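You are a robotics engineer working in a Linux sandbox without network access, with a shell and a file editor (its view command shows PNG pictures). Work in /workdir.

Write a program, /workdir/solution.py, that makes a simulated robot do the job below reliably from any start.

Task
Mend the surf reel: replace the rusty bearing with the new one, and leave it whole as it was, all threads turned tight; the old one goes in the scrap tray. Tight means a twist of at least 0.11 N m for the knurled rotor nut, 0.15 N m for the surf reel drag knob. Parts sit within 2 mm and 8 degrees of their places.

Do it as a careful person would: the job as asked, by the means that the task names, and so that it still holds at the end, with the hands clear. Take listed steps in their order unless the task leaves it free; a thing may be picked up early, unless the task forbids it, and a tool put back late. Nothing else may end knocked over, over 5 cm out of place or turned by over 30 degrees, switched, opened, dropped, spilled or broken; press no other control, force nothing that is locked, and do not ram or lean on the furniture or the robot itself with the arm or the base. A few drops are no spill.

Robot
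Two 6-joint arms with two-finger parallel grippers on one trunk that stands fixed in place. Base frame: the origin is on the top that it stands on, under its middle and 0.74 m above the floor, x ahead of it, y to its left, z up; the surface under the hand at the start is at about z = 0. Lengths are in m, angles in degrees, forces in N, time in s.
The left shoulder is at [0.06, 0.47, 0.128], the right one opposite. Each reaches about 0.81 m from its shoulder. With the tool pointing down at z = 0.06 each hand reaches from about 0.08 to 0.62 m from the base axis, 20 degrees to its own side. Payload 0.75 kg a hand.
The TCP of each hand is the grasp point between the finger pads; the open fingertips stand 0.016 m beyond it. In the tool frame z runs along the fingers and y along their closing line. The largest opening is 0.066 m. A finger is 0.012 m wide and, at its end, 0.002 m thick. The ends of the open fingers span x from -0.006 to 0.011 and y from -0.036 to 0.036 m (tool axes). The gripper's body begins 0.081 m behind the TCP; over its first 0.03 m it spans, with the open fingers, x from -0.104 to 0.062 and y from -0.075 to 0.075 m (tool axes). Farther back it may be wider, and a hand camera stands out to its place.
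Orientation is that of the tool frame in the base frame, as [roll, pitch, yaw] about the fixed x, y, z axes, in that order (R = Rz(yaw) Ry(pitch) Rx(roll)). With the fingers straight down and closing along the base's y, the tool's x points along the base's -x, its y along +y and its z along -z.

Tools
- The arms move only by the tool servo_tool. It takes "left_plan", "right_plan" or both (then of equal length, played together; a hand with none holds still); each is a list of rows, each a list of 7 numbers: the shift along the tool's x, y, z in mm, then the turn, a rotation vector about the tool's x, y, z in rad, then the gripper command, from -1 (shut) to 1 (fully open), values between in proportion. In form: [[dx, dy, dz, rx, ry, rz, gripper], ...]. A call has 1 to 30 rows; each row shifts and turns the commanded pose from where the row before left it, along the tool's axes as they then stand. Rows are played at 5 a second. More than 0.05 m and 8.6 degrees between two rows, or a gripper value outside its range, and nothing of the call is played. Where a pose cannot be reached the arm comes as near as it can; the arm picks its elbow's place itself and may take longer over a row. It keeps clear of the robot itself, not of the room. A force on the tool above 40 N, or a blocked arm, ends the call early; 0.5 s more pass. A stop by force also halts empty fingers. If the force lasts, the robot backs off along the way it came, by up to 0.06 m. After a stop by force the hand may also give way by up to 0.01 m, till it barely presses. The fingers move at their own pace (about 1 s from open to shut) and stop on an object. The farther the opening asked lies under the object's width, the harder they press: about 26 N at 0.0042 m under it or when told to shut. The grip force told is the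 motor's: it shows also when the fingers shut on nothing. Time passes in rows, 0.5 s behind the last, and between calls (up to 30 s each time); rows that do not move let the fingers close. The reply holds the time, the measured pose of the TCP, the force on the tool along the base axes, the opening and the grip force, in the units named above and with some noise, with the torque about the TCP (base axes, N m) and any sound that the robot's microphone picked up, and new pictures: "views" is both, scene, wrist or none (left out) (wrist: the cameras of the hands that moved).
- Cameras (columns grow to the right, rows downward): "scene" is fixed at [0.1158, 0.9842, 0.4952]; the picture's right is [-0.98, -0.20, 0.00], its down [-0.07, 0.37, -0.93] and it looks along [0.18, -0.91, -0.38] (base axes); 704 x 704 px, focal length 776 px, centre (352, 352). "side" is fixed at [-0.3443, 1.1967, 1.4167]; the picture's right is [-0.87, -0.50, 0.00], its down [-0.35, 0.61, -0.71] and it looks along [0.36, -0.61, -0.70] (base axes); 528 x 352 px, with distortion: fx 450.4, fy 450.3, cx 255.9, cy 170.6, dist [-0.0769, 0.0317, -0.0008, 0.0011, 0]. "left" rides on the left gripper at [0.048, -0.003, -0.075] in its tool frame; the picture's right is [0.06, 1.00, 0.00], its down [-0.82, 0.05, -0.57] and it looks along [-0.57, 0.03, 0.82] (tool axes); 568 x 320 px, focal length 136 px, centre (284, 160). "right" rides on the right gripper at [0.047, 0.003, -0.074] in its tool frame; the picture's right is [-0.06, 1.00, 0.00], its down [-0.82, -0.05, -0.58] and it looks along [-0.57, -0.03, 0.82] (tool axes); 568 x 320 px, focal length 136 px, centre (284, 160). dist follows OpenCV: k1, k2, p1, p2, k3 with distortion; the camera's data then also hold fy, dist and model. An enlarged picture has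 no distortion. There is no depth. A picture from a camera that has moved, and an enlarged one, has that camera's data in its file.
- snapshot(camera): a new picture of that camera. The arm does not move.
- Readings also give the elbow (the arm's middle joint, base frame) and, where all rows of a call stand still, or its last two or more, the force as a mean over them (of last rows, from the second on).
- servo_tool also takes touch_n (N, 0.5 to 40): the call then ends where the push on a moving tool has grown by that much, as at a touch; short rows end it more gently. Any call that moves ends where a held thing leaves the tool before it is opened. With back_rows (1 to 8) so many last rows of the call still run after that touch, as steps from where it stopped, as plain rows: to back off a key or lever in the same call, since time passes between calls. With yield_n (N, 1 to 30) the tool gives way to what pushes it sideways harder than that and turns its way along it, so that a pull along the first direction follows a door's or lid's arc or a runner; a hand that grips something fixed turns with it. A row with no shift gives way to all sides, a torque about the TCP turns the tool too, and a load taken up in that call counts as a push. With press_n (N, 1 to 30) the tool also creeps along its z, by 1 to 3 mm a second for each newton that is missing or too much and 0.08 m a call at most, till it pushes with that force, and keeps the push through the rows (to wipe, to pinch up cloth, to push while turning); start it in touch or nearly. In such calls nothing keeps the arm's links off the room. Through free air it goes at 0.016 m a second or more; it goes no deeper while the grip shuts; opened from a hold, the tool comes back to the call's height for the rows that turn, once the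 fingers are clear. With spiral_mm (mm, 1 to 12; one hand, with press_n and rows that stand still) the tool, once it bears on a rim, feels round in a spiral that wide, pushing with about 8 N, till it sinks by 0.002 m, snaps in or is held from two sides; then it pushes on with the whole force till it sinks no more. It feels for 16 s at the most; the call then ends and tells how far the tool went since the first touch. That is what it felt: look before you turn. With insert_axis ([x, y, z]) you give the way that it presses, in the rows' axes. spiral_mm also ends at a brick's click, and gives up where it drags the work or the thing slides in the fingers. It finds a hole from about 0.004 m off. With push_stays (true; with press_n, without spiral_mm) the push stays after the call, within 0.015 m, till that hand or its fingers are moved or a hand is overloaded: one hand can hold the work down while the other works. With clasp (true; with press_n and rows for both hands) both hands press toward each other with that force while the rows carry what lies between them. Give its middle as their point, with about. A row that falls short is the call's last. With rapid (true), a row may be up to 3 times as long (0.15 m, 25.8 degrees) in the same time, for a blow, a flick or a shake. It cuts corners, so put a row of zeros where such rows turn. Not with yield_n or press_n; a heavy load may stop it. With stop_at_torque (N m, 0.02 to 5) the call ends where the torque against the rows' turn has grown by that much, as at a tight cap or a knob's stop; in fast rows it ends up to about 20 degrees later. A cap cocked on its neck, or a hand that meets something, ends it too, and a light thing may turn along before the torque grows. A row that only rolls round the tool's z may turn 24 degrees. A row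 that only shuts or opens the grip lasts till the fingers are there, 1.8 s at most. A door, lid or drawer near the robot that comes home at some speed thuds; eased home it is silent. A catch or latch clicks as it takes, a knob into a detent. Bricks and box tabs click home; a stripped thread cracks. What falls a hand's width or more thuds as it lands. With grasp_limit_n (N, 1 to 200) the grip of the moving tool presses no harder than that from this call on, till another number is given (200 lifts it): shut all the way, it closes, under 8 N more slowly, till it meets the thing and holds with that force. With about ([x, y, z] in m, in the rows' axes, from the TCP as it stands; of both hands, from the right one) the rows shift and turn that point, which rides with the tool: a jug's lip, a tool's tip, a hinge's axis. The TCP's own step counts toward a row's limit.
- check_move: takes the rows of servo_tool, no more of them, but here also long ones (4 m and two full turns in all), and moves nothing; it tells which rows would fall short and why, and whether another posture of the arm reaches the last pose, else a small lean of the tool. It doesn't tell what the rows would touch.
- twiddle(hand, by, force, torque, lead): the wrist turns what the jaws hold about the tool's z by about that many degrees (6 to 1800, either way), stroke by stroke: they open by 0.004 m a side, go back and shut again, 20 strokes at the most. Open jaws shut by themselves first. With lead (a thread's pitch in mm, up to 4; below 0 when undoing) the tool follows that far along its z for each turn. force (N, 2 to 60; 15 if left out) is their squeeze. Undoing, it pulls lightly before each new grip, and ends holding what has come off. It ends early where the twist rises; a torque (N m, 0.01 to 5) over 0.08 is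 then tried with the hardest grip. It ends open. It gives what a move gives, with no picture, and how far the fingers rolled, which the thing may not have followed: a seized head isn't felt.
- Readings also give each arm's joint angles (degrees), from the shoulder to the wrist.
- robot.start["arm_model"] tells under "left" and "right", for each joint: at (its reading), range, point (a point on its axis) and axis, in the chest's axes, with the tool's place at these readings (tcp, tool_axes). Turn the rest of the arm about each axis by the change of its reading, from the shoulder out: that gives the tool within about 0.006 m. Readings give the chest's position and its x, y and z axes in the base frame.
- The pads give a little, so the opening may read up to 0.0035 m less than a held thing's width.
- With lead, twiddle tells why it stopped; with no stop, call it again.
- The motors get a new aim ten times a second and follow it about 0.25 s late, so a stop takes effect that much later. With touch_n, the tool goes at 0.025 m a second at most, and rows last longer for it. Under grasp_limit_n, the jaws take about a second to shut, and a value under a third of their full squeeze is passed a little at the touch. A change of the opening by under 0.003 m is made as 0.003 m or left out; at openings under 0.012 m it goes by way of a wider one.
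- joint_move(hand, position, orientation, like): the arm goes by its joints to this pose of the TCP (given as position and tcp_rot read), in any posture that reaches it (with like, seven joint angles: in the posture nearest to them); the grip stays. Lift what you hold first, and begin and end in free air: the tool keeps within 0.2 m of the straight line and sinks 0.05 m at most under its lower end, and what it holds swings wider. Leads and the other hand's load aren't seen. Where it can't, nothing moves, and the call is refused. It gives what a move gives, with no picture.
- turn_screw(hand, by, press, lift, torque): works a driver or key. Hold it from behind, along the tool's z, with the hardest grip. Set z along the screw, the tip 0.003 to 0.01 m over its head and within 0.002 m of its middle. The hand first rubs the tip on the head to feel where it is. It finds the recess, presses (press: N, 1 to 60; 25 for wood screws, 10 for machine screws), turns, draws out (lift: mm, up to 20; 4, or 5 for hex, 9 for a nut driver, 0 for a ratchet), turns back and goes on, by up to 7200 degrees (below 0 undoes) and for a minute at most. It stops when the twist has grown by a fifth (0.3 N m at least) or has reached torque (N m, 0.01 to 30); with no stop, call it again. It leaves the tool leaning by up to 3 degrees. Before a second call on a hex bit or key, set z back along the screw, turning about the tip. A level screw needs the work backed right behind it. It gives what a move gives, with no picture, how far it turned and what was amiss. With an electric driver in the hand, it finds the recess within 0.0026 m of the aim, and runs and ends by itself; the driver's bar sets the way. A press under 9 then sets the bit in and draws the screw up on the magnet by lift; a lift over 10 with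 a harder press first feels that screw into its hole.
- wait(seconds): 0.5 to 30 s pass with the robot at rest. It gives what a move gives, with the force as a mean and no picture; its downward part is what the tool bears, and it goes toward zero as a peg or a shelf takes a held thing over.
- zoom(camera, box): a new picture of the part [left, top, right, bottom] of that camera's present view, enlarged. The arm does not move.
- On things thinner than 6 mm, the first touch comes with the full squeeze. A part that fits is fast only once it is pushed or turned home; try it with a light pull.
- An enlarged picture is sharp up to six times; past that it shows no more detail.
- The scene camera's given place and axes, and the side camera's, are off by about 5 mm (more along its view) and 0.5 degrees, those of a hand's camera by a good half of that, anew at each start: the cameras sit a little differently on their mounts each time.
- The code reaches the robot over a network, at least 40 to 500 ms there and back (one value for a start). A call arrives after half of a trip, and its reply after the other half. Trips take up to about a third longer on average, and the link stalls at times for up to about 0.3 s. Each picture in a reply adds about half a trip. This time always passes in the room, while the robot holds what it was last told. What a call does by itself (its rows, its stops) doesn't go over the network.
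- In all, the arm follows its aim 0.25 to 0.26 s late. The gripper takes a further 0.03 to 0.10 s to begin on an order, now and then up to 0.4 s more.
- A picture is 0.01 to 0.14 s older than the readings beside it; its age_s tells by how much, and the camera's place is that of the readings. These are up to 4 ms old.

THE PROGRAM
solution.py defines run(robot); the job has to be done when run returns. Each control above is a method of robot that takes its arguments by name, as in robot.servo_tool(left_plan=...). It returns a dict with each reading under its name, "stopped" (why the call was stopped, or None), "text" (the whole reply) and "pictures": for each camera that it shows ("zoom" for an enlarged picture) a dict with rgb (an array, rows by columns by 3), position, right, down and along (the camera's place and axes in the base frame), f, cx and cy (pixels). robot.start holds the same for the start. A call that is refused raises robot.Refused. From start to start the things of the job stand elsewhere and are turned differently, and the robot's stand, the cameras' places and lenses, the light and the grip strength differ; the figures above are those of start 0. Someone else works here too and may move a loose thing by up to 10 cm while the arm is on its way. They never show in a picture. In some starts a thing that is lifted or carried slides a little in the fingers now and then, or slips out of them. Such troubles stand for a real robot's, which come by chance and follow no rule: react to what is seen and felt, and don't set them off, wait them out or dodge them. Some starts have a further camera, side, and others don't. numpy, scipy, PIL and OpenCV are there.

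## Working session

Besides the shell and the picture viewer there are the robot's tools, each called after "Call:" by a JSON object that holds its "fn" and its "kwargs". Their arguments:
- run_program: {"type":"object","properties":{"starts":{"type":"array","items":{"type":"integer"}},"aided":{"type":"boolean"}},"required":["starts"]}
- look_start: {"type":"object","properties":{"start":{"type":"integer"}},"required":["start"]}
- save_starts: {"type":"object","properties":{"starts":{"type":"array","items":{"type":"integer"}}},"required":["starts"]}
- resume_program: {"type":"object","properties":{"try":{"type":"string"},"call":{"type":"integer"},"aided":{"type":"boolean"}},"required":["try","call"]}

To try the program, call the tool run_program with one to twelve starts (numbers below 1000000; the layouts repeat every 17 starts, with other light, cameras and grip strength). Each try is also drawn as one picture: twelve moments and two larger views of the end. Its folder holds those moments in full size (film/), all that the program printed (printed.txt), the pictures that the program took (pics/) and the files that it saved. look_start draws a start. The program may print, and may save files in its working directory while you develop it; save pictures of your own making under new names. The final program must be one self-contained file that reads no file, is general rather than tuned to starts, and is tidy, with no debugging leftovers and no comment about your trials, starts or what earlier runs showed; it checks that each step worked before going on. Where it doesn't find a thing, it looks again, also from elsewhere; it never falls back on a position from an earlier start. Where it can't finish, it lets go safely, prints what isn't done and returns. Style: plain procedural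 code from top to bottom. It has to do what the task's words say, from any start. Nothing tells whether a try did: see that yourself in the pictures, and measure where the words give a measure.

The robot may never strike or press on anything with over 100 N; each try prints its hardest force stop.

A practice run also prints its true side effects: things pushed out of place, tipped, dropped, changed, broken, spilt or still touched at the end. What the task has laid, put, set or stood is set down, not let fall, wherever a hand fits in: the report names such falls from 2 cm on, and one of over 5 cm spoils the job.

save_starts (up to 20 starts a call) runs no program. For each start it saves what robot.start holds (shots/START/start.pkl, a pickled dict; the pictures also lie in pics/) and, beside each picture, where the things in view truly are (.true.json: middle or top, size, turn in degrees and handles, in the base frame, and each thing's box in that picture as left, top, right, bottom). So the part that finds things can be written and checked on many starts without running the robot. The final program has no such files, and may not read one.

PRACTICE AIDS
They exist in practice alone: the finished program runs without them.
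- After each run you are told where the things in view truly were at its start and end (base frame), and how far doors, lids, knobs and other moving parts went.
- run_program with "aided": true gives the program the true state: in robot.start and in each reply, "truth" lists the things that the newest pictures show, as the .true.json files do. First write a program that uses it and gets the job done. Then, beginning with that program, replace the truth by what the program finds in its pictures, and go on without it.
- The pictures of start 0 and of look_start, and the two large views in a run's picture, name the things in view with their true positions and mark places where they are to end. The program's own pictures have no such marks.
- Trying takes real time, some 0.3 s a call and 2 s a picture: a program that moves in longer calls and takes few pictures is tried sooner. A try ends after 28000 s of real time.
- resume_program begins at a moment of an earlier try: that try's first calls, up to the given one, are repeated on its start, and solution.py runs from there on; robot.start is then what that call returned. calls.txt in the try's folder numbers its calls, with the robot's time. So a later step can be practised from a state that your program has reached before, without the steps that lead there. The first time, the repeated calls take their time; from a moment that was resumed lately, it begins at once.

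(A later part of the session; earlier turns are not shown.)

View /workdir/m.png

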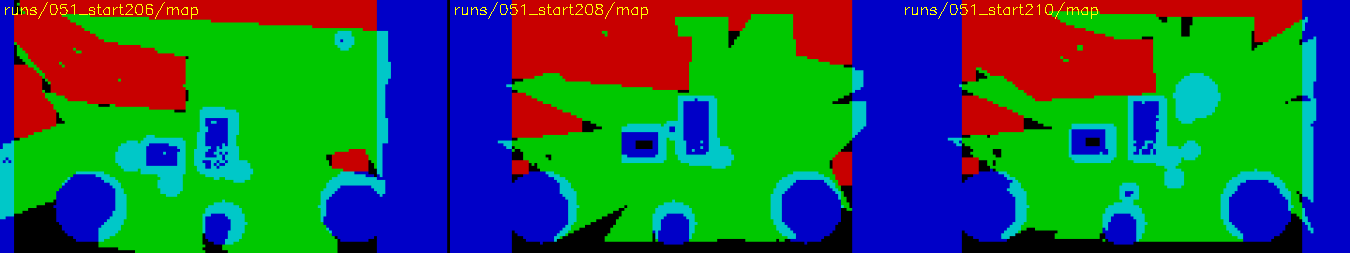

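```bash
cd /workdir && ls && wc -l src/*.py && cat mk.sh && cat src/f_plan.py
```

```text
__pycache__
ba1.py
ba2.py
drops.pkl
e.py
ed.py
empty.py
ev.sh
fake.py
fing1.py
fing2.py
fits
fp.py
geo.py
kin1.py
kin2.py
layouts.pkl
lg.sh
lib.py
lib0.py
log.txt
m.png
m1.py
mk.sh
mont.py
p1.py
p2.py
p3.py
p4.py
pics
q1.py
q2.py
q3.py
q4.py
runs
shots
sl.sh
solution.py
src
src_043plus
src_044
src_047
start0
t.py
t1.py
t2.py
t3.py
t4.py
t5.py
ts4.pkl
v
x.py
x1.py
x2.py
x3.py
x4.py
x5.py
x6.py
x7.py
x8.py
xh.py
y.py
y2.py
y3.py
y4.py
y5.py
    79 src/a_base.py
   266 src/b_arm.py
   161 src/c_see.py
   109 src/d_stand.py
    96 src/dev.py
   188 src/e_parts.py
   117 src/e_topple.py
   357 src/f_plan.py
   273 src/g_look.py
   603 src/h_work.py
  2249 total
#!/bin/bash
# usage: mk.sh main.py
cd /workdir; cat src/a_base.py src/dev.py src/[b-y]_*.py $1 > solution.py; python3 -m py_compile solution.py
# ---------------------------------------------------------------- room to move

LOW, TRAVEL, HIGH = 0.095, 0.245, 0.34    # TCP heights: at work on the table, and for going across
TALL, SLANT = 0.27, [0.5, 0, 0]           # big unknown things are taken to be as high as the leaflet and to lean back as it does
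SIDE = 0.56                               # the robot's own half width
CELL = 0.01
MAP = np.stack(np.meshgrid(np.arange(-0.1, 0.8, CELL), np.arange(-0.8, 0.8, CELL), [0.0], indexing='ij'), -1)[:, :, 0]
TRAY_HALF, TRAY_FLOOR = (55 * MM, 42.5 * MM), 4 * MM
PAD_MIDDLE = 3.4 * MM
LEANS, SWINGS = (-15, 15, -30, 30, -42), (48, 42, 36, 25, 12, 0, -15, -30)
PUSH_WIDTH, PUSH_GAP = 10 * MM, 9 * MM
STAND_BARS = np.array([    # from x, y to x, y, radius, top and underside: body, shaft, stem, post, axle, crank and its grip
    [0, 0, 0, 0, 25, 90, 0], [0, 0, 0, 0, 6, 168, 0], [15, 0, 108, 0, 12, 112, 0], [122, 0, 122, 0, 20, 140, 0],
    [0, 30, 0, -42, 9, 73, 54], [0, -42, -46, -55, 7, 93, 56], [-47, -58, -49, -90, 14, 106, 74]]) * MM
BACK_OFF = frame([0, 0, -0.06])    # the tool comes to the table and leaves it along its own axis


def block(pose, half=(0, 0), radius=0.0, top=0.0, underside=0.0):
    """An obstacle: a box with rounded corners."""
    return SimpleNamespace(pose=pose, into=inverse(pose), half=half, radius=radius, top=top, underside=underside or -1)


def distance_to(obstacle, points):
    """The level distance from the obstacle's side, 0 or less over it."""
    return np.linalg.norm(np.maximum(np.abs(carry(obstacle.into, points)[..., :2]) - obstacle.half, 0), axis=-1) - obstacle.radius


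def corners_of(obstacle, margin):
    ring = circle(12)
    ring = carry(obstacle.pose, np.sign(ring.round(6)) * [*obstacle.half, 0] + (obstacle.radius + margin) * ring) * [1, 1, 0]
    return np.r_[ring + max(obstacle.underside, 0) * UP, ring + obstacle.top * UP]


def plate_block(job):
    return block(job.stand @ frame([*PLATE.mean(0), 0]), np.ptp(PLATE, axis=0) / 2, 0, PLATE_TOP + 2 * MM)


def part_blocks(job, but):
    return [block(frame(part.place), (0, 0), part.radius, part.place[2] + (2 * part.radius if part.lie else part.height),
                  part.place[2] if part.state == 'reel' else 0)
            for part in vars(job.parts).values() if part is not but and part.state in ('reel', 'table')]


def fixtures(job):
    """The robot's trunk and shoulders, the reel's stand and body, and the walls."""
    blocks = [block(frame(), radius=0.055, top=0.075), block(frame(), radius=0.025, top=1)]
    blocks += [block(frame(hand.pivots[1] * [1, 1, 0]), radius=0.105, top=0.06) for hand in (job.left, job.right)]
    for x0, y0, x1, y1, *sizes in STAND_BARS:
        bar = frame([(x0 + x1) / 2, (y0 + y1) / 2, 0], yawed(heading([x1 - x0, y1 - y0])))
        blocks.append(block(job.stand @ bar, (np.hypot(x1 - x0, y1 - y0) / 2, 0), *sizes))
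    return blocks + [block(frame([0.35, side + 0.1 * np.sign(side), 0]), (0.5, 0.1), top=1) for side in job.sides]


def tray_walls(job):
    return [block(job.tray @ frame(side * np.r_[np.eye(2)[k] * TRAY_HALF, 0]), np.eye(2)[1 - k] * TRAY_HALF, 2 * MM, 24 * MM)
            for k in (0, 1) for side in (-1, 1) if job.tray is not None]


def obstacles(job, but=None):
    return [plate_block(job)] + fixtures(job) + tray_walls(job) + part_blocks(job, but)


def in_tray(job, points):
    return distance_to(block(job.tray, TRAY_HALF), points) <= 0 if job.tray is not None else np.zeros(points.shape[:-1], bool)


def on_map(layer, points):
    cells = np.clip(np.round((points[..., :2] - MAP[0, 0, :2]) / CELL).astype(int), 0, np.array(layer.shape) - 1)
    return layer[cells[..., 0], cells[..., 1]]


def distances(cells):
    return cv2.distanceTransform((~cells).astype(np.uint8), cv2.DIST_L2, 5) * CELL - CELL / 2


def bare_cells(view):
    """The cells of the map where the picture shows the table, above the fingers."""
    pixels = project(view, MAP)
    return tinted(colours(view, pixels), 'wood') & (pixels[..., 1] < project(view, carry(view.tool, [8 * MM, 0, TIP]))[1] - 4)


def draw_map(job):
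    """Big patches that are neither table nor something known count as tall, and the table's ends as walls."""
    job.sides = [min(MAP[job.bare, 1].min(initial=0) + 0.02, -SIDE), max(MAP[job.bare, 1].max(initial=0) - 0.02, SIDE)]
    known = np.min([distance_to(obstacle, MAP) for obstacle in obstacles(job)], 0) < 0.025
    unknown = ~job.bare & ~known & ~in_tray(job, MAP) & (MAP[..., 0] > 0.08)
    tall = cv2.morphologyEx(unknown.astype(np.uint8), cv2.MORPH_OPEN, np.ones((5, 5))) > 0
    job.to_tall, job.to_clutter = distances(tall), distances(~job.bare)
    cv2.imwrite('map.png', cv2.resize(np.dstack([known, job.bare, tall]).astype(np.uint8)[::-1, ::-1] * 200, None, fx=5, fy=5, interpolation=0))  # DEV


def lattice(*ranges):
    ticks = [np.linspace(low, high, int((high - low) / 14) + 2) for low, high in ranges]
    return np.stack(np.meshgrid(*ticks), -1).reshape(-1, 3) * MM


BODY = np.vstack([lattice((-35, 35), (-76, 76), (-108, -78)), lattice((-106, -25), (-26, 26), (-138, -82)),
                  lattice((35, 64), (-12, 12), (-92, -64)), lattice((-35, 35), (-35, 35), (-230, -120))])


def finger_points(width):
    corners = [([x0, side * (width / MM / 2 + y0), 16], [x1, side * (width / MM / 2 + y1), -40])
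               for side in (-1, 1) for x0, x1 in ((-1.5, -22), (3.4, 3), (8.3, 28)) for y0, y1 in ((0, 0), (2, 28))]
    return np.vstack([np.linspace(tip, root, 7) * MM for tip, root in corners])


def gripper_points(width):
    """Points all over the hand, in the tool's frame: rail, housing, camera, wrist and fingers."""
    return np.r_[BODY, finger_points(width)]


def clearance(job, points, but, rising=False):
    """How far sets of points keep from everything known, where they are or on their way straight up."""
    heights = points[..., 2]
    least = np.maximum(on_map(job.to_tall, points - heights[..., None] * SLANT), heights - TALL)
    on_plate = but.state == 'table' and distance_to(plate_block(job), but.place) < -but.radius / 2
    for obstacle in obstacles(job, but)[int(on_plate):]:
        beyond = heights - obstacle.top if rising else np.maximum(heights - obstacle.top, obstacle.underside - heights)
        least = np.minimum(least, np.maximum(distance_to(obstacle, points), beyond))
    return least.min(-1)


def hover(part, pose):
    """Where the tool waits before it goes down to the pose."""
    return shifted(pose @ frame([0, 0, -15 * MM]), (part.height - part.hold + (20 if part.lie else 10) * MM) * UP)


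def room_for(job, hand, part, pose, pushing=False):
    """The clearance of hand and forearm at the pose and on the way to it; -1 if the arm can't take it."""
    joints = posture_for(hand, pose) if stretch(hand, pose) < REACH - 4 * MM and at_ease(hand, pose) else None
    if joints is None or (np.abs(joints - hand.limits.mean(1)) > np.ptp(hand.limits, axis=1) / 2 - np.radians(6)).any():
        return -1
    pivots = forward(hand, joints)[2]
    forearm = (np.linspace(pivots[2], pivots[4], 20)[:, None] + 0.025 * circle(6) - 0.03 * UP).reshape(-1, 3)
    points = gripper_points(PUSH_WIDTH if pushing else part.opening)
    stops = pose, pose @ BACK_OFF if pushing else hover(part, pose)
    entries = [within_reach(hand, stop @ BACK_OFF) for stop in stops]
    return min(clearance(job, np.vstack([forearm] + [carry(stop, points) for stop in stops]), part),
               clearance(job, np.vstack([carry(entry, points) for entry in entries]), part, rising=True))


def best_pose(job, hand, part, choices, least):
    """Of the choices (pose, yaw, lean, ...), one not yet tried that has room enough and is near the way the hand works."""
    choices = [choice for choice in choices if at_ease(hand, choice[0])
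               and all(np.linalg.norm(gap(pose, choice[0]) * [1, 1, 1, 0.1, 0.1, 0.1]) > 0.04 for pose in part.tried)]
    if not choices:
        return None
    points = gripper_points(part.opening)
    rooms = clearance(job, np.array([carry(choice[0], points) for choice in choices]), part)
    costs = np.array([abs(lean) * MM + abs(wrapped(yaw - working_yaw(job, hand))) / 30 * MM for _, yaw, lean, *_ in choices])
    for index in np.argsort(costs - np.minimum(rooms, 20 * MM)):
        if rooms[index] >= least and room_for(job, hand, part, choices[index][0]) >= least:
            return choices[index]
    return None


def working_yaw(job, hand):
    """The tool's yaw at the reel: across the stand, looking away from the hand's own side."""
    return heading(job.stand[:3, 0]) + (90 if hand.name == 'right' else -90)


def leaning(yaw, lean):
    return downward(yaw) @ pitched(lean)


def waist_grip(part, place, tilt, rotation):
    """The tool across the diameter of a part that has this tilt."""
    return frame(place + waist_height(part, tilt) * UP, rotation) @ frame([-PAD_MIDDLE, 0, 6 * MM - TIP])


def off_the_table(pose):
    return carry(pose, BODY)[:, 2].min() > 8 * MM


def righting(part, lean, sense):
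    """How far a toppled part can be turned toward upright by leaning the hand against the sense, and the tool's pose then."""
    for turn in range(min(part.lie.tilt, 92), -1, -3):
        pose = waist_grip(part, np.zeros(3), part.lie.tilt - turn, leaning(0, lean - sense * turn))
        if off_the_table(pose) and abs(lean - sense * turn) <= 62:
            break
    return turn, pose


def toppled_grip(part, place, lean, sense, spin):
    """The hand leans in the plane of the part's axis, facing its top or its foot by the sense, and is then spun about that axis."""
    axis = lying_pose(part, place, part.lie.tilt, part.lie.way)[:3, 2]
    return waist_grip(part, place, part.lie.tilt, turned(np.radians(spin) * axis) @ leaning(part.lie.way + 90 * (1 - sense), lean))


def plan_righting(job, hand, part, least, enough):
    """A grip on the toppled part that lets the hand turn it as far as possible, and enough."""
    swings = [(righting(part, sense * swing, sense)[0], sense * swing, sense) for swing in SWINGS for sense in (1, -1)]
    for turn, lean, sense in sorted(swings, key=lambda swing: (-swing[0], abs(swing[1]))):
        choices = []
        for spin in range(0, 360, 10):
            pose = toppled_grip(part, np.zeros(3), lean, sense, spin)
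            tips = carry(pose, [[PAD_MIDDLE, side * part.opening / 2, TIP] for side in (-1, 1)])
            if pose[2, 2] < -0.55 and off_the_table(pose) and np.ptp(tips[:, 2]) <= max(2 * tips[:, 2].mean() - 2 * MM, 0.1 * MM):
                choices.append((shifted(pose, part.place), heading(pose[:3, 1]) - 90, np.degrees(np.arcsin(pose[2, 1])), spin))
        plan = turn >= min(enough, part.lie.tilt) and best_pose(job, hand, part, choices, least)
        if plan:
            return SimpleNamespace(hand=hand, pose=lambda: toppled_grip(part, part.place, lean, sense, plan[3]), leaning=True,
                                   release=righting(part, lean, sense)[1], push=None)
    return None


def plan_rotor_grip(job, hand, part, least, swing):
    """A grip on the toppled rotor's bail, or on the head of an arm if the bail is down; the tool is swung toward the rotor's top."""
    spin, angle = yawed(part.rests[part.lie.tilt]), part.lie.tilt - swing
    if bail_down(part):
        holds = itertools.product((ARM_HEAD, ARM_HEAD * [1, -1, 1]), (0, 180), [0])
    else:
        holds = itertools.product([BAIL_TOP], (90, -90), (0, 15, -15, 30, -30))
    end = resting(part, pitched(max(angle - 55, 0) if angle <= 90 else 93) @ spin)

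    def pose(grip):
        return lying_pose(part, part.place, part.lie.tilt, part.lie.way) @ grip

    choices = []
    for point, yaw, lean in holds:
        grip = frame(point, spin.T @ pitched(-angle) @ leaning(yaw, lean)) @ frame([-PAD_MIDDLE, 0, 5.5 * MM - TIP])
        if off_the_table(pose(grip)) and off_the_table(end @ grip):
            choices.append((pose(grip), heading(pose(grip)[:3, 1]) - 90, lean, grip))
    plan = best_pose(job, hand, part, choices, least)
    return plan and SimpleNamespace(hand=hand, pose=lambda: pose(plan[3]), leaning=True, release=end @ plan[3], push=None)


def grip_pose(part, place, yaw, lean=0):
    tips = place + (part.hold + 4.9 * MM * abs(np.sin(np.radians(lean)))) * UP
    return frame(tips, leaning(yaw, lean)) @ frame([-(PAD_MIDDLE if lean else part.ahead), 0, -TIP])


def fitting_yaw(part, yaw):
    return yaw if part.yaw is None else yaw + wrapped(part.yaw - yaw, 180)


def plan_grip(job, hand, part, place, leans, least=6 * MM):
    """A grip on the upright part; its pose follows the part's place and yaw."""
    yaws = range(0, 360, 15) if part.yaw is None or place is not part.place else (part.yaw, part.yaw + 180)
    plan = best_pose(job, hand, part, [(grip_pose(part, place, yaw, lean), yaw, lean) for yaw in yaws for lean in leans], least)
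    return plan and SimpleNamespace(hand=hand, pose=lambda: grip_pose(part, part.place, fitting_yaw(part, plan[1]), plan[2]),
                                    leaning=bool(plan[2]), release=None, push=None)


def plan_push(job, hands, part, way, length, height, rim, least):
    """A push along the heading way with the fingertips at the height, on a rim that far from the part's place."""
    direction, points, top = yawed(way)[:, 0], gripper_points(PUSH_WIDTH), top_of(part)
    push, poses = (length + PUSH_GAP) * direction, []
    for lean in np.radians([0, 15, 30, 42]):
        for turn, axis in itertools.product((0, 180, 90, -90, 45, -45, 135, -135), circle(12 if lean else 1)):
            pose = frame(height * UP, turned(lean * axis) @ downward(way + turn)) @ frame([-PAD_MIDDLE, 0, -TIP])
            placed = carry(pose, points)
            if off_the_table(pose):
                poses.append(shifted(pose, -(rim + PUSH_GAP + (placed[placed[:, 2] < top + 8 * MM] @ direction).max()) * direction))
    for share, some in ((0, points[::7]), (1, points[::7]), (0.25, points), (0.5, points), (0.75, points), (1, points)):
        if poses:
            rooms = clearance(job, np.array([carry(pose, some) for pose in poses]) + part.place + share * push, part)
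            poses = list(itertools.compress(poses, rooms >= least))
    for pose, hand in itertools.product(poses, hands):
        if at_ease(hand, shifted(pose, part.place + push)) and room_for(job, hand, part, shifted(pose, part.place), True) >= least:
            return SimpleNamespace(hand=hand, pose=lambda: shifted(pose, part.place), push=push)
    return None


def free_run(job, part, shift):
    """Whether the part can slide by the shift without coming up against anything."""
    path = np.linspace(part.place, part.place + shift, 10)
    gaps = [distance_to(obstacle, path) for obstacle in obstacles(job, part) if obstacle.underside < top_of(part) + part.place[2]]
    return all(gap.min() >= min(gap[0] - 2 * MM, part.radius - 1 * MM, 45 * MM) for gap in gaps + [on_map(job.to_tall, path)])


def plan_sweep(job, hands, part):
    """A push that takes the part to where the hands have more room."""
    shifts = np.r_[0.09 * circle(16), 0.045 * circle(16), np.zeros((1, 3))]
    ends = part.place + shifts
    room = np.min([distance_to(obstacle, ends) for obstacle in obstacles(job, part) if obstacle.top > 0.02] + [on_map(job.to_tall, ends)], 0)
    reach = np.min([np.abs(np.linalg.norm((ends - hand.pivots[1])[:, :2], axis=1) - 0.38) for hand in hands], 0)
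    costs = 2 * np.maximum(reach - 0.14, 0) + 2 * np.maximum(0.12 - ends[:, 0], 0) - np.minimum(room, 0.14)
    for index in np.argsort(costs):
        plan = costs[index] < costs[-1] - 10 * MM and free_run(job, part, shifts[index]) and plan_push(
            job, hands, part, heading(shifts[index]), np.linalg.norm(shifts[index]), min(0.4 * top_of(part), 12 * MM), part.radius, 3 * MM)
        if plan:
            return plan
    return None


def plan_release(job, hand, part, place, leans=(0,), least=12 * MM):
    return best_pose(job, hand, part, [(frame(place, leaning(yaw, lean)) @ inverse(hand.hold), yaw, lean)
                                       for yaw in range(0, 360, 15) for lean in leans], least)


def bare_spots(job, part, limits, margin=20 * MM):
    """Places with room for the part within the limits (hand, reach), the handiest first."""
    spots = MAP.reshape(-1, 3)
    space = np.minimum(job.to_clutter.ravel() + 5 * MM, np.min([distance_to(obstacle, spots) for obstacle in obstacles(job, part)], 0))
    for other in part_blocks(job, part):
        space = np.minimum(space, distance_to(other, spots) - 15 * MM * (other.top < 0.08))
    fit, costs = (space > part.radius + margin) & (spots[:, 0] > 0.105), np.linalg.norm(spots - job.axis, axis=1)
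    posts = np.min([distance_to(obstacle, spots) for obstacle in obstacles(job, part) if obstacle.top > 0.07], 0)
    elbow_room = 0.19 if part.lie else 0.13 if part.yaw is not None else 0
    costs += 4 * np.maximum(elbow_room - np.minimum(posts, job.to_tall.ravel()), 0)
    for hand, limit in limits:
        reach = np.linalg.norm((spots - hand.pivots[1])[:, :2], axis=1)
        fit &= (reach > 0.22) & (reach < limit)
        costs += 2 * np.maximum(reach - 0.45, 0) + np.maximum(0.14 - spots[:, 0], 0)
    kept_clear = [other.place for other in vars(job.parts).values() if other.state == 'table' and other.stray and other is not part]
    if part.lie and part is job.parts.rotor:    # the thin bail is not felt, so the rotor may still lie there
        kept_clear.append(part.place)
    if limits[0][0] is limits[1][0] and job.handover is not None:
        kept_clear.append(job.handover)
    for place in kept_clear:
        costs += 5 * np.maximum(0.13 + part.radius - np.linalg.norm(spots - place, axis=1), 0)
    return spots[fit][np.argsort(costs[fit])][:500]


def handover_spot(job):
    """A place where either hand can take a bearing upright once the reel is stripped, or None."""
    hands, part = (job.left, job.right), job.parts.new
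    job = SimpleNamespace(**{**vars(job), 'parts': SimpleNamespace(new=part)})
    return next((spot for spot in bare_spots(job, part, [(hand, 0.585) for hand in hands])
                 if all(plan_grip(job, hand, part, spot, (0,), 14 * MM) for hand in hands)), None)


def free_spot(job, hand, part, taker):
    """A place where the hand can set the part down and the taker can take it, and the hand's pose there; or None."""
    ways = [(0.585, (0,), 20 * MM), (0.68, LEANS[:4], 20 * MM), (0.585, (0,), 8 * MM)]
    for limit, leans, margin in ways if part is job.parts.old else ways[::2]:
        for spot in bare_spots(job, part, [(hand, 0.72 if part.leaning else 0.585), (taker, 0.5 if part.lie else limit)], margin):
            plan = plan_release(job, hand, part, spot, least=min(margin, 12 * MM))
            if plan and (part.lie or plan_grip(job, taker, part, spot, leans, min(margin, 12 * MM))):
                return spot, plan[0]
    return None


def withdraw(hand, height):
    """Take the tool up to the height, a low one first along its own axis."""
    start = tool_pose(hand)
    if start[2, 3] < LOW:
        start = start @ BACK_OFF
        move(hand, start, 0.015, 0)
    if start[2, 3] < height - 0.01:
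        move(hand, shifted(start, (height - start[2, 3]) * UP), 0.025, 0)


def travel(job, hand, goal):
    """Go up, across and down to the goal."""
    start = tool_pose(hand)
    way = gap(start, within_reach(hand, goal))
    if np.linalg.norm(way[:2]) > 8 * MM or np.linalg.norm(way[3:]) > np.radians(10):
        height = HIGH if on_map(job.to_tall, np.linspace(start[:3, 3], goal[:3, 3], 30)).min() < 0.13 else TRAVEL
        entry = goal @ BACK_OFF if goal[2, 3] < LOW else goal
        withdraw(hand, height)
        if entry[2, 3] < height - 0.01:
            move(hand, shifted(entry, (height - entry[2, 3]) * UP))
        if goal[2, 3] < LOW:
            move(hand, entry, 0.025)
    move(hand, goal, 0.02)
```

```bash
cd /workdir && cat src/g_look.py
```

```text
# ---------------------------------------------------------------- finding things

LOOKOUT = 0.205    # the TCP's height for a look at the shaft


def new_job(robot):
    right, left = new_hand(robot, 'right'), new_hand(robot, 'left')
    job = SimpleNamespace(right=right, left=left, active=left, worker=right, parts=reel_parts(), stand=None, tray=None,
                          axis=None, axis_marks=[], bail=None, handover=None, sides=[-SIDE, SIDE],
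                          bare=np.zeros(MAP.shape[:2], bool), to_tall=np.zeros(MAP.shape[:2]), to_clutter=None, search_turn=0)
    job.parts.new.state = 'lost'
    return job


def park(job, hand):
    travel(job, hand, frame([0.3, np.sign(hand.pivots[1, 1]) * (SIDE - 0.12), HIGH], downward(0)))


def viewpoint(hand, middle, height):
    """The place nearest to above the middle where the hand is at ease."""
    shoulder, side = hand.pivots[1] * [1, 1, 0], np.sign(hand.pivots[1, 1])
    out = np.array([max(middle[0], 0.16), side * np.clip(side * middle[1], -0.15, SIDE - 0.13), 0]) - shoulder
    return shoulder + out * np.clip(np.linalg.norm(out), 0.22, 0.49) / np.linalg.norm(out) + height * UP


def nearer_hand(job, place):
    """The moving hand, unless the place is far from it and nearer to the other."""
    return min((job.active, job.right, job.left), key=lambda hand: max(np.linalg.norm((place - hand.pivots[1])[:2]), 0.62))


def search(job, near, sight, name):
    """Look for something where it is expected, then round that place, back at it from the sides, and all over the table."""
    near = near * [1, 1, 0]
    table = np.array([[x, y, 0] for x in (0.05, 0.25, 0.45, 0.65) for y in np.arange(job.sides[0] + 0.08, SIDE - 0.05, 0.19)])
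    looks = ([(middle, middle) for middle in (near, *near + 0.17 * circle(6))] + [(side, near) for side in near + 0.26 * circle(8)]
             + [(middle, middle) for middle in sorted(table, key=lambda middle: np.linalg.norm(middle - near))])
    for above, middle in looks:
        hand = nearer_hand(job, above) if job.active.load is None and job.active.located else job.active
        eye = viewpoint(hand, above, TRAVEL)
        if middle[0] < -0.05 or np.linalg.norm((eye - middle)[:2]) > 0.3:
            continue
        employ(job, hand)
        eye[2] = HIGH if on_map(job.to_tall, eye) < 0.13 else TRAVEL
        ahead = heading(eye - hand.pivots[1]) + job.search_turn
        for yaw in (ahead, ahead + 120, ahead - 120) if above is middle else [heading(middle - eye)]:
            try:
                travel(job, hand, frame(eye, downward(yaw)))
            except Setback:
                if hand.load and not holding(hand):
                    raise
                continue
            view = look(hand, middle + 0.14 * circle(8) if hand.located else None)
            job.bare |= bare_cells(view) & hand.located
            found = sight(view, middle)
            if found is not None:
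                return found
    raise GiveUp('the %s is not to be found' % name)


def prepare(job, hand):
    """Open the hand and find how its camera sits."""
    set_width(hand, FULL_WIDTH)
    fits = []
    for across in (0.37, 0.3, 0.44):
        travel(job, hand, frame([0.3, np.sign(hand.pivots[1, 1]) * across, HIGH], downward(0)))
        fits.append(fit_mount(hand))
        share, hand.mount = max(fits, key=lambda fit: fit[0])
        if share > 0.93:
            break
    if share < 0.7:
        raise GiveUp('the %s camera does not show the fingers' % hand.name)


def sight_stand(job, hand, rough, yaws):
    """A view of the stand from above, and the camera's pose in the stand's frame."""
    tops = [reel_top_outline()] if job.parts.knob.state == 'reel' else []
    for turn in (180, 90, -90, 0):
        goal = frame(viewpoint(hand, carry(rough, [0.05, 0, 0]), 0.26), downward(heading(rough[:3, 0]) + turn))
        travel(job, hand, goal)
        settle(hand, goal, 4 * MM, 6 * MM, 2)
        view, camera = first_sight(hand, rough, yaws, tops)
        if camera is not None:
            return view, camera
    raise Setback('the %s hand cannot make out the stand' % hand.name)


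def employ(job, hand):
    """Make this the hand that moves, with the other one out of the way."""
    if job.active is not hand:
        park(job, job.active)
        job.active = hand
        set_width(hand, FULL_WIDTH)
    if job.stand is not None and not hand.located:
        prepare(job, hand)
        view, camera = sight_stand(job, hand, job.stand, [heading(job.stand[:3, 0])])
        adopt(hand, view, job.stand @ camera, 1.5 * MM)


def to_lookout(job, turn=0):
    hand = job.worker
    employ(job, hand)
    goal = frame(job.axis + LOOKOUT * UP, downward(working_yaw(job, hand) + turn))
    travel(job, hand, goal)
    settle(hand, goal, 1.2 * MM, 2 * MM, 1)


def find_reel(job):
    """Find the stand, choose the hand that works at it and correct that hand's pose there."""
    job.stand, job.left.located, job.right.located = None, False, False
    employ(job, job.right)
    prepare(job, job.right)
    rough = frame(search(job, np.array([0.26, -0.08, 0]), reel_in, 'reel'))
    seen = [(job.right, *sight_stand(job, job.right, rough, range(0, 360, 4)))]
    stand = place_stand(*seen[0])
    if stretch(job.right, frame(stand[:3, 3] + 0.225 * UP, downward(0))) > REACH:
        employ(job, job.left)
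        prepare(job, job.left)
        seen.append((job.left, *sight_stand(job, job.left, stand, [heading(stand[:3, 0])])))
        stand = place_stand(*seen[1])
    for hand, view, camera in seen:
        adopt(hand, view, stand @ camera, 1.5 * MM)
    job.stand, job.axis, job.worker = stand, stand[:3, 3], seen[-1][0]
    for part in vars(job.parts).values():
        part.place = job.axis + part.seat * UP
    for _ in range(2):
        to_lookout(job)
        locate(job.worker, stand)
    log('stand', stand[:3, 3], heading(stand[:3, 0]), job.worker.name, np.degrees(job.worker.offsets).round(2))  # DEV


def paper_in(bright):
    """Of the bright pixels, the sheets that reach out of the picture, with their print."""
    sheets = np.zeros(bright.shape, np.uint8)
    solid = cv2.morphologyEx(bright.astype(np.uint8), cv2.MORPH_OPEN, np.ones((5, 5)))
    for contour in cv2.findContours(solid, cv2.RETR_EXTERNAL, cv2.CHAIN_APPROX_SIMPLE)[0]:
        if ((contour == 0) | (contour == np.array(bright.shape[::-1]) - 1)).any():
            cv2.drawContours(sheets, [contour], 0, 1, cv2.FILLED)
    return cv2.dilate(sheets, np.ones((7, 7))) > 0


def without_known(job, view, part):
    """The view with plate and tray in the table's colour, and NaN on the fingers and anything known but the part."""
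    def covered(hulls):
        canvas = np.zeros(view.rgb.shape[:2], np.uint8)
        for points in hulls:
            paint(canvas, view, points, 1)
        return canvas > 0

    plate, fingers = plate_block(job), np.split(finger_points(job.active.width), 2)
    known = covered([corners_of(obstacle, 2 * MM) for obstacle in fixtures(job) + part_blocks(job, part)]
                    + [carry(view.tool, finger[:, None] + 1.5 * MM * circle(4)).reshape(-1, 3) for finger in fingers]
                    + [screw + 7 * MM * circle(8) for screw in carry(job.stand, SCREWS)])
    on_plate, walls = covered([corners_of(plate, 5 * MM)]), covered(corners_of(wall, 4 * MM) for wall in tray_walls(job))
    edges = walls | on_plate & ~covered([corners_of(block(plate.pose, plate.half - 4 * MM, 0, PLATE_TOP, PLATE_TOP), 0)])
    on_tray = walls | covered([] if job.tray is None else [corners_of(block(job.tray, TRAY_HALF, 0, TRAY_FLOOR), 0)])
    rgb, wood, red = view.rgb.copy(), tinted(view.rgb, 'wood'), tinted(view.rgb, 'red')
    table = np.median(rgb[wood], 0) if wood.any() else np.exp(WOOD) * 100
    shade = rgb[..., 1] / table[1]
    rgb[wood & ((shade > 1.5) | (shade < 0.5) & (part is job.parts.knob))] = 128    # glints and the dark knob mirror the table
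    rgb[on_plate & tinted(view.rgb, 'grey') & (shade > 0.53) & (shade < 0.95)] = table
    patches = cv2.connectedComponents(red.astype(np.uint8))[1]
    rgb[red & np.isin(patches, patches[on_tray])] = np.nan if part.tint == 'red' else table
    rgb[known | edges & tinted(rgb, 'grey')] = np.nan
    if part is not job.parts.spool:
        rgb[paper_in(tinted(rgb, 'grey') & (shade > 0.9))] = np.nan
    return SimpleNamespace(**{**vars(view), 'rgb': rgb})


def floor_at(job, places):
    return np.where(distance_to(plate_block(job), places) <= 0, PLATE_TOP, TRAY_FLOOR * in_tray(job, places))


def loose_part_in(job, part, view, middle, radius):
    """Where on the table, the plate or the tray the picture shows the part, and how it lies if toppled; or None."""
    places = grid_round(middle * [1, 1, 0], radius, 2 * MM)
    places[:, 2] = floor_at(job, places)
    free = (np.linalg.norm((places - job.axis)[:, :2], axis=1) > 0.025) & (places[:, 1] < SIDE - 0.03)
    for other in part_blocks(job, part):
        free &= (distance_to(other, places) > -0.5 * other.radius) | (other.top > 0.08)
    seen = measure(view, part, places[free], depth=2 * MM, least=0.6)
    if seen:
        return seen.place, None
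    for speck in specks(without_known(job, view, part), part, places[free]):
        close = look(job.active, around(part, speck, 25 * MM))
        seen = measure(close, part, grid_round(speck, 14 * MM, 1.5 * MM), depth=2 * MM, least=0.6)
        if seen:
            return seen.place, None
        found = part.handled and fit_toppled(without_known(job, close, part), part, speck)
        if found:
            return found
    return None


def survey(job):
    """Look all round from above the reel, for bare table, the tray and the new bearing."""
    hand, new = job.worker, job.parts.new
    ahead = heading(job.axis - hand.pivots[1])
    for turn in range(150, -151, -50):
        move(hand, frame(job.axis + TRAVEL * UP, downward(ahead + turn)))
        view = look(hand)
        job.bare |= bare_cells(view)
        if job.tray is None:
            job.tray = tray_in(view, job.axis)
        if new.state == 'lost':
            found = loose_part_in(job, new, view, job.axis, 0.3)
            if found:
                new.state, (new.place, new.lie) = 'table', found
    draw_map(job)
    if job.tray is None:
        job.tray = search(job, job.axis, tray_in, 'scrap tray')
    if new.state == 'lost':
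        find_on_table(job, new)
    draw_map(job)
    job.handover = handover_spot(job)
    log('handover', job.handover)  # DEV


def find_on_table(job, part):
    set_width(job.active, FULL_WIDTH)
    part.place, part.lie = search(job, part.place, lambda view, middle: loose_part_in(job, part, view, middle, 0.15), part.name)
    part.state, part.wound, part.stray, part.yaw = 'table', 0, True, None
    job.search_turn = wrapped(job.search_turn + 30, 90)
    if on_map(job.to_tall, part.place) < 0.15:
        for turn in (-120, 0, 120):
            move(job.active, frame(tool_pose(job.active)[:3, 3], downward(heading(part.place - job.active.pivots[1]) + turn)))
            job.bare |= bare_cells(look(job.active))
    draw_map(job)
    log('FOUND', part.name, part.place, part.lie)  # DEV


def inspect(job, hand, part, places):
    """Measure the part among the places, and which way it faces where that matters; False if it isn't there."""
    if part.lie and part.lie.tilt:
        view = without_known(job, look(hand, around(part, part.place, 35 * MM)), part)
        found = fit_toppled(view, part, part.place, part.lie)
        part.place, part.lie = found or (part.place, part.lie)
        return bool(found)
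    view = look(hand, np.vstack([around(part, corner, 4 * MM) for corner in (places.min(0), places.max(0))]))
    seen = measure(view, part, places)
    if seen is None:
        return False
    part.place = seen.place
    if part is job.parts.knob:
        part.yaw = wing_heading(view, part.place)
    if part is job.parts.rotor:
        bail = bail_heading(look(hand, part.place + BAIL_TOP * UP + 0.06 * circle(8)), part.place)
        part.yaw = part.yaw if bail is None else bail - 90
        return part.yaw is not None
    return True


def look_at_shaft(job, part):
    """Whether the part is on the shaft, at whatever height."""
    places = grid_round(job.axis, 2 * MM, 1 * MM, np.arange(part.seat - 3 * MM, part.gate + 3 * MM, 2 * MM))
    for turn in (0, 30):
        to_lookout(job, turn)
        if inspect(job, job.worker, part, places):
            return True
    return False


def whereabouts(job, part):
    """Find a part again that is not where it was."""
    near = part.place
    if near[2] > 0.05 and np.linalg.norm((near - job.axis)[:2]) < 0.03:
        employ(job, job.worker)
        set_width(job.worker, part.opening)
        if look_at_shaft(job, part):
            part.state = 'reel'
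            return
    find_on_table(job, part)
```

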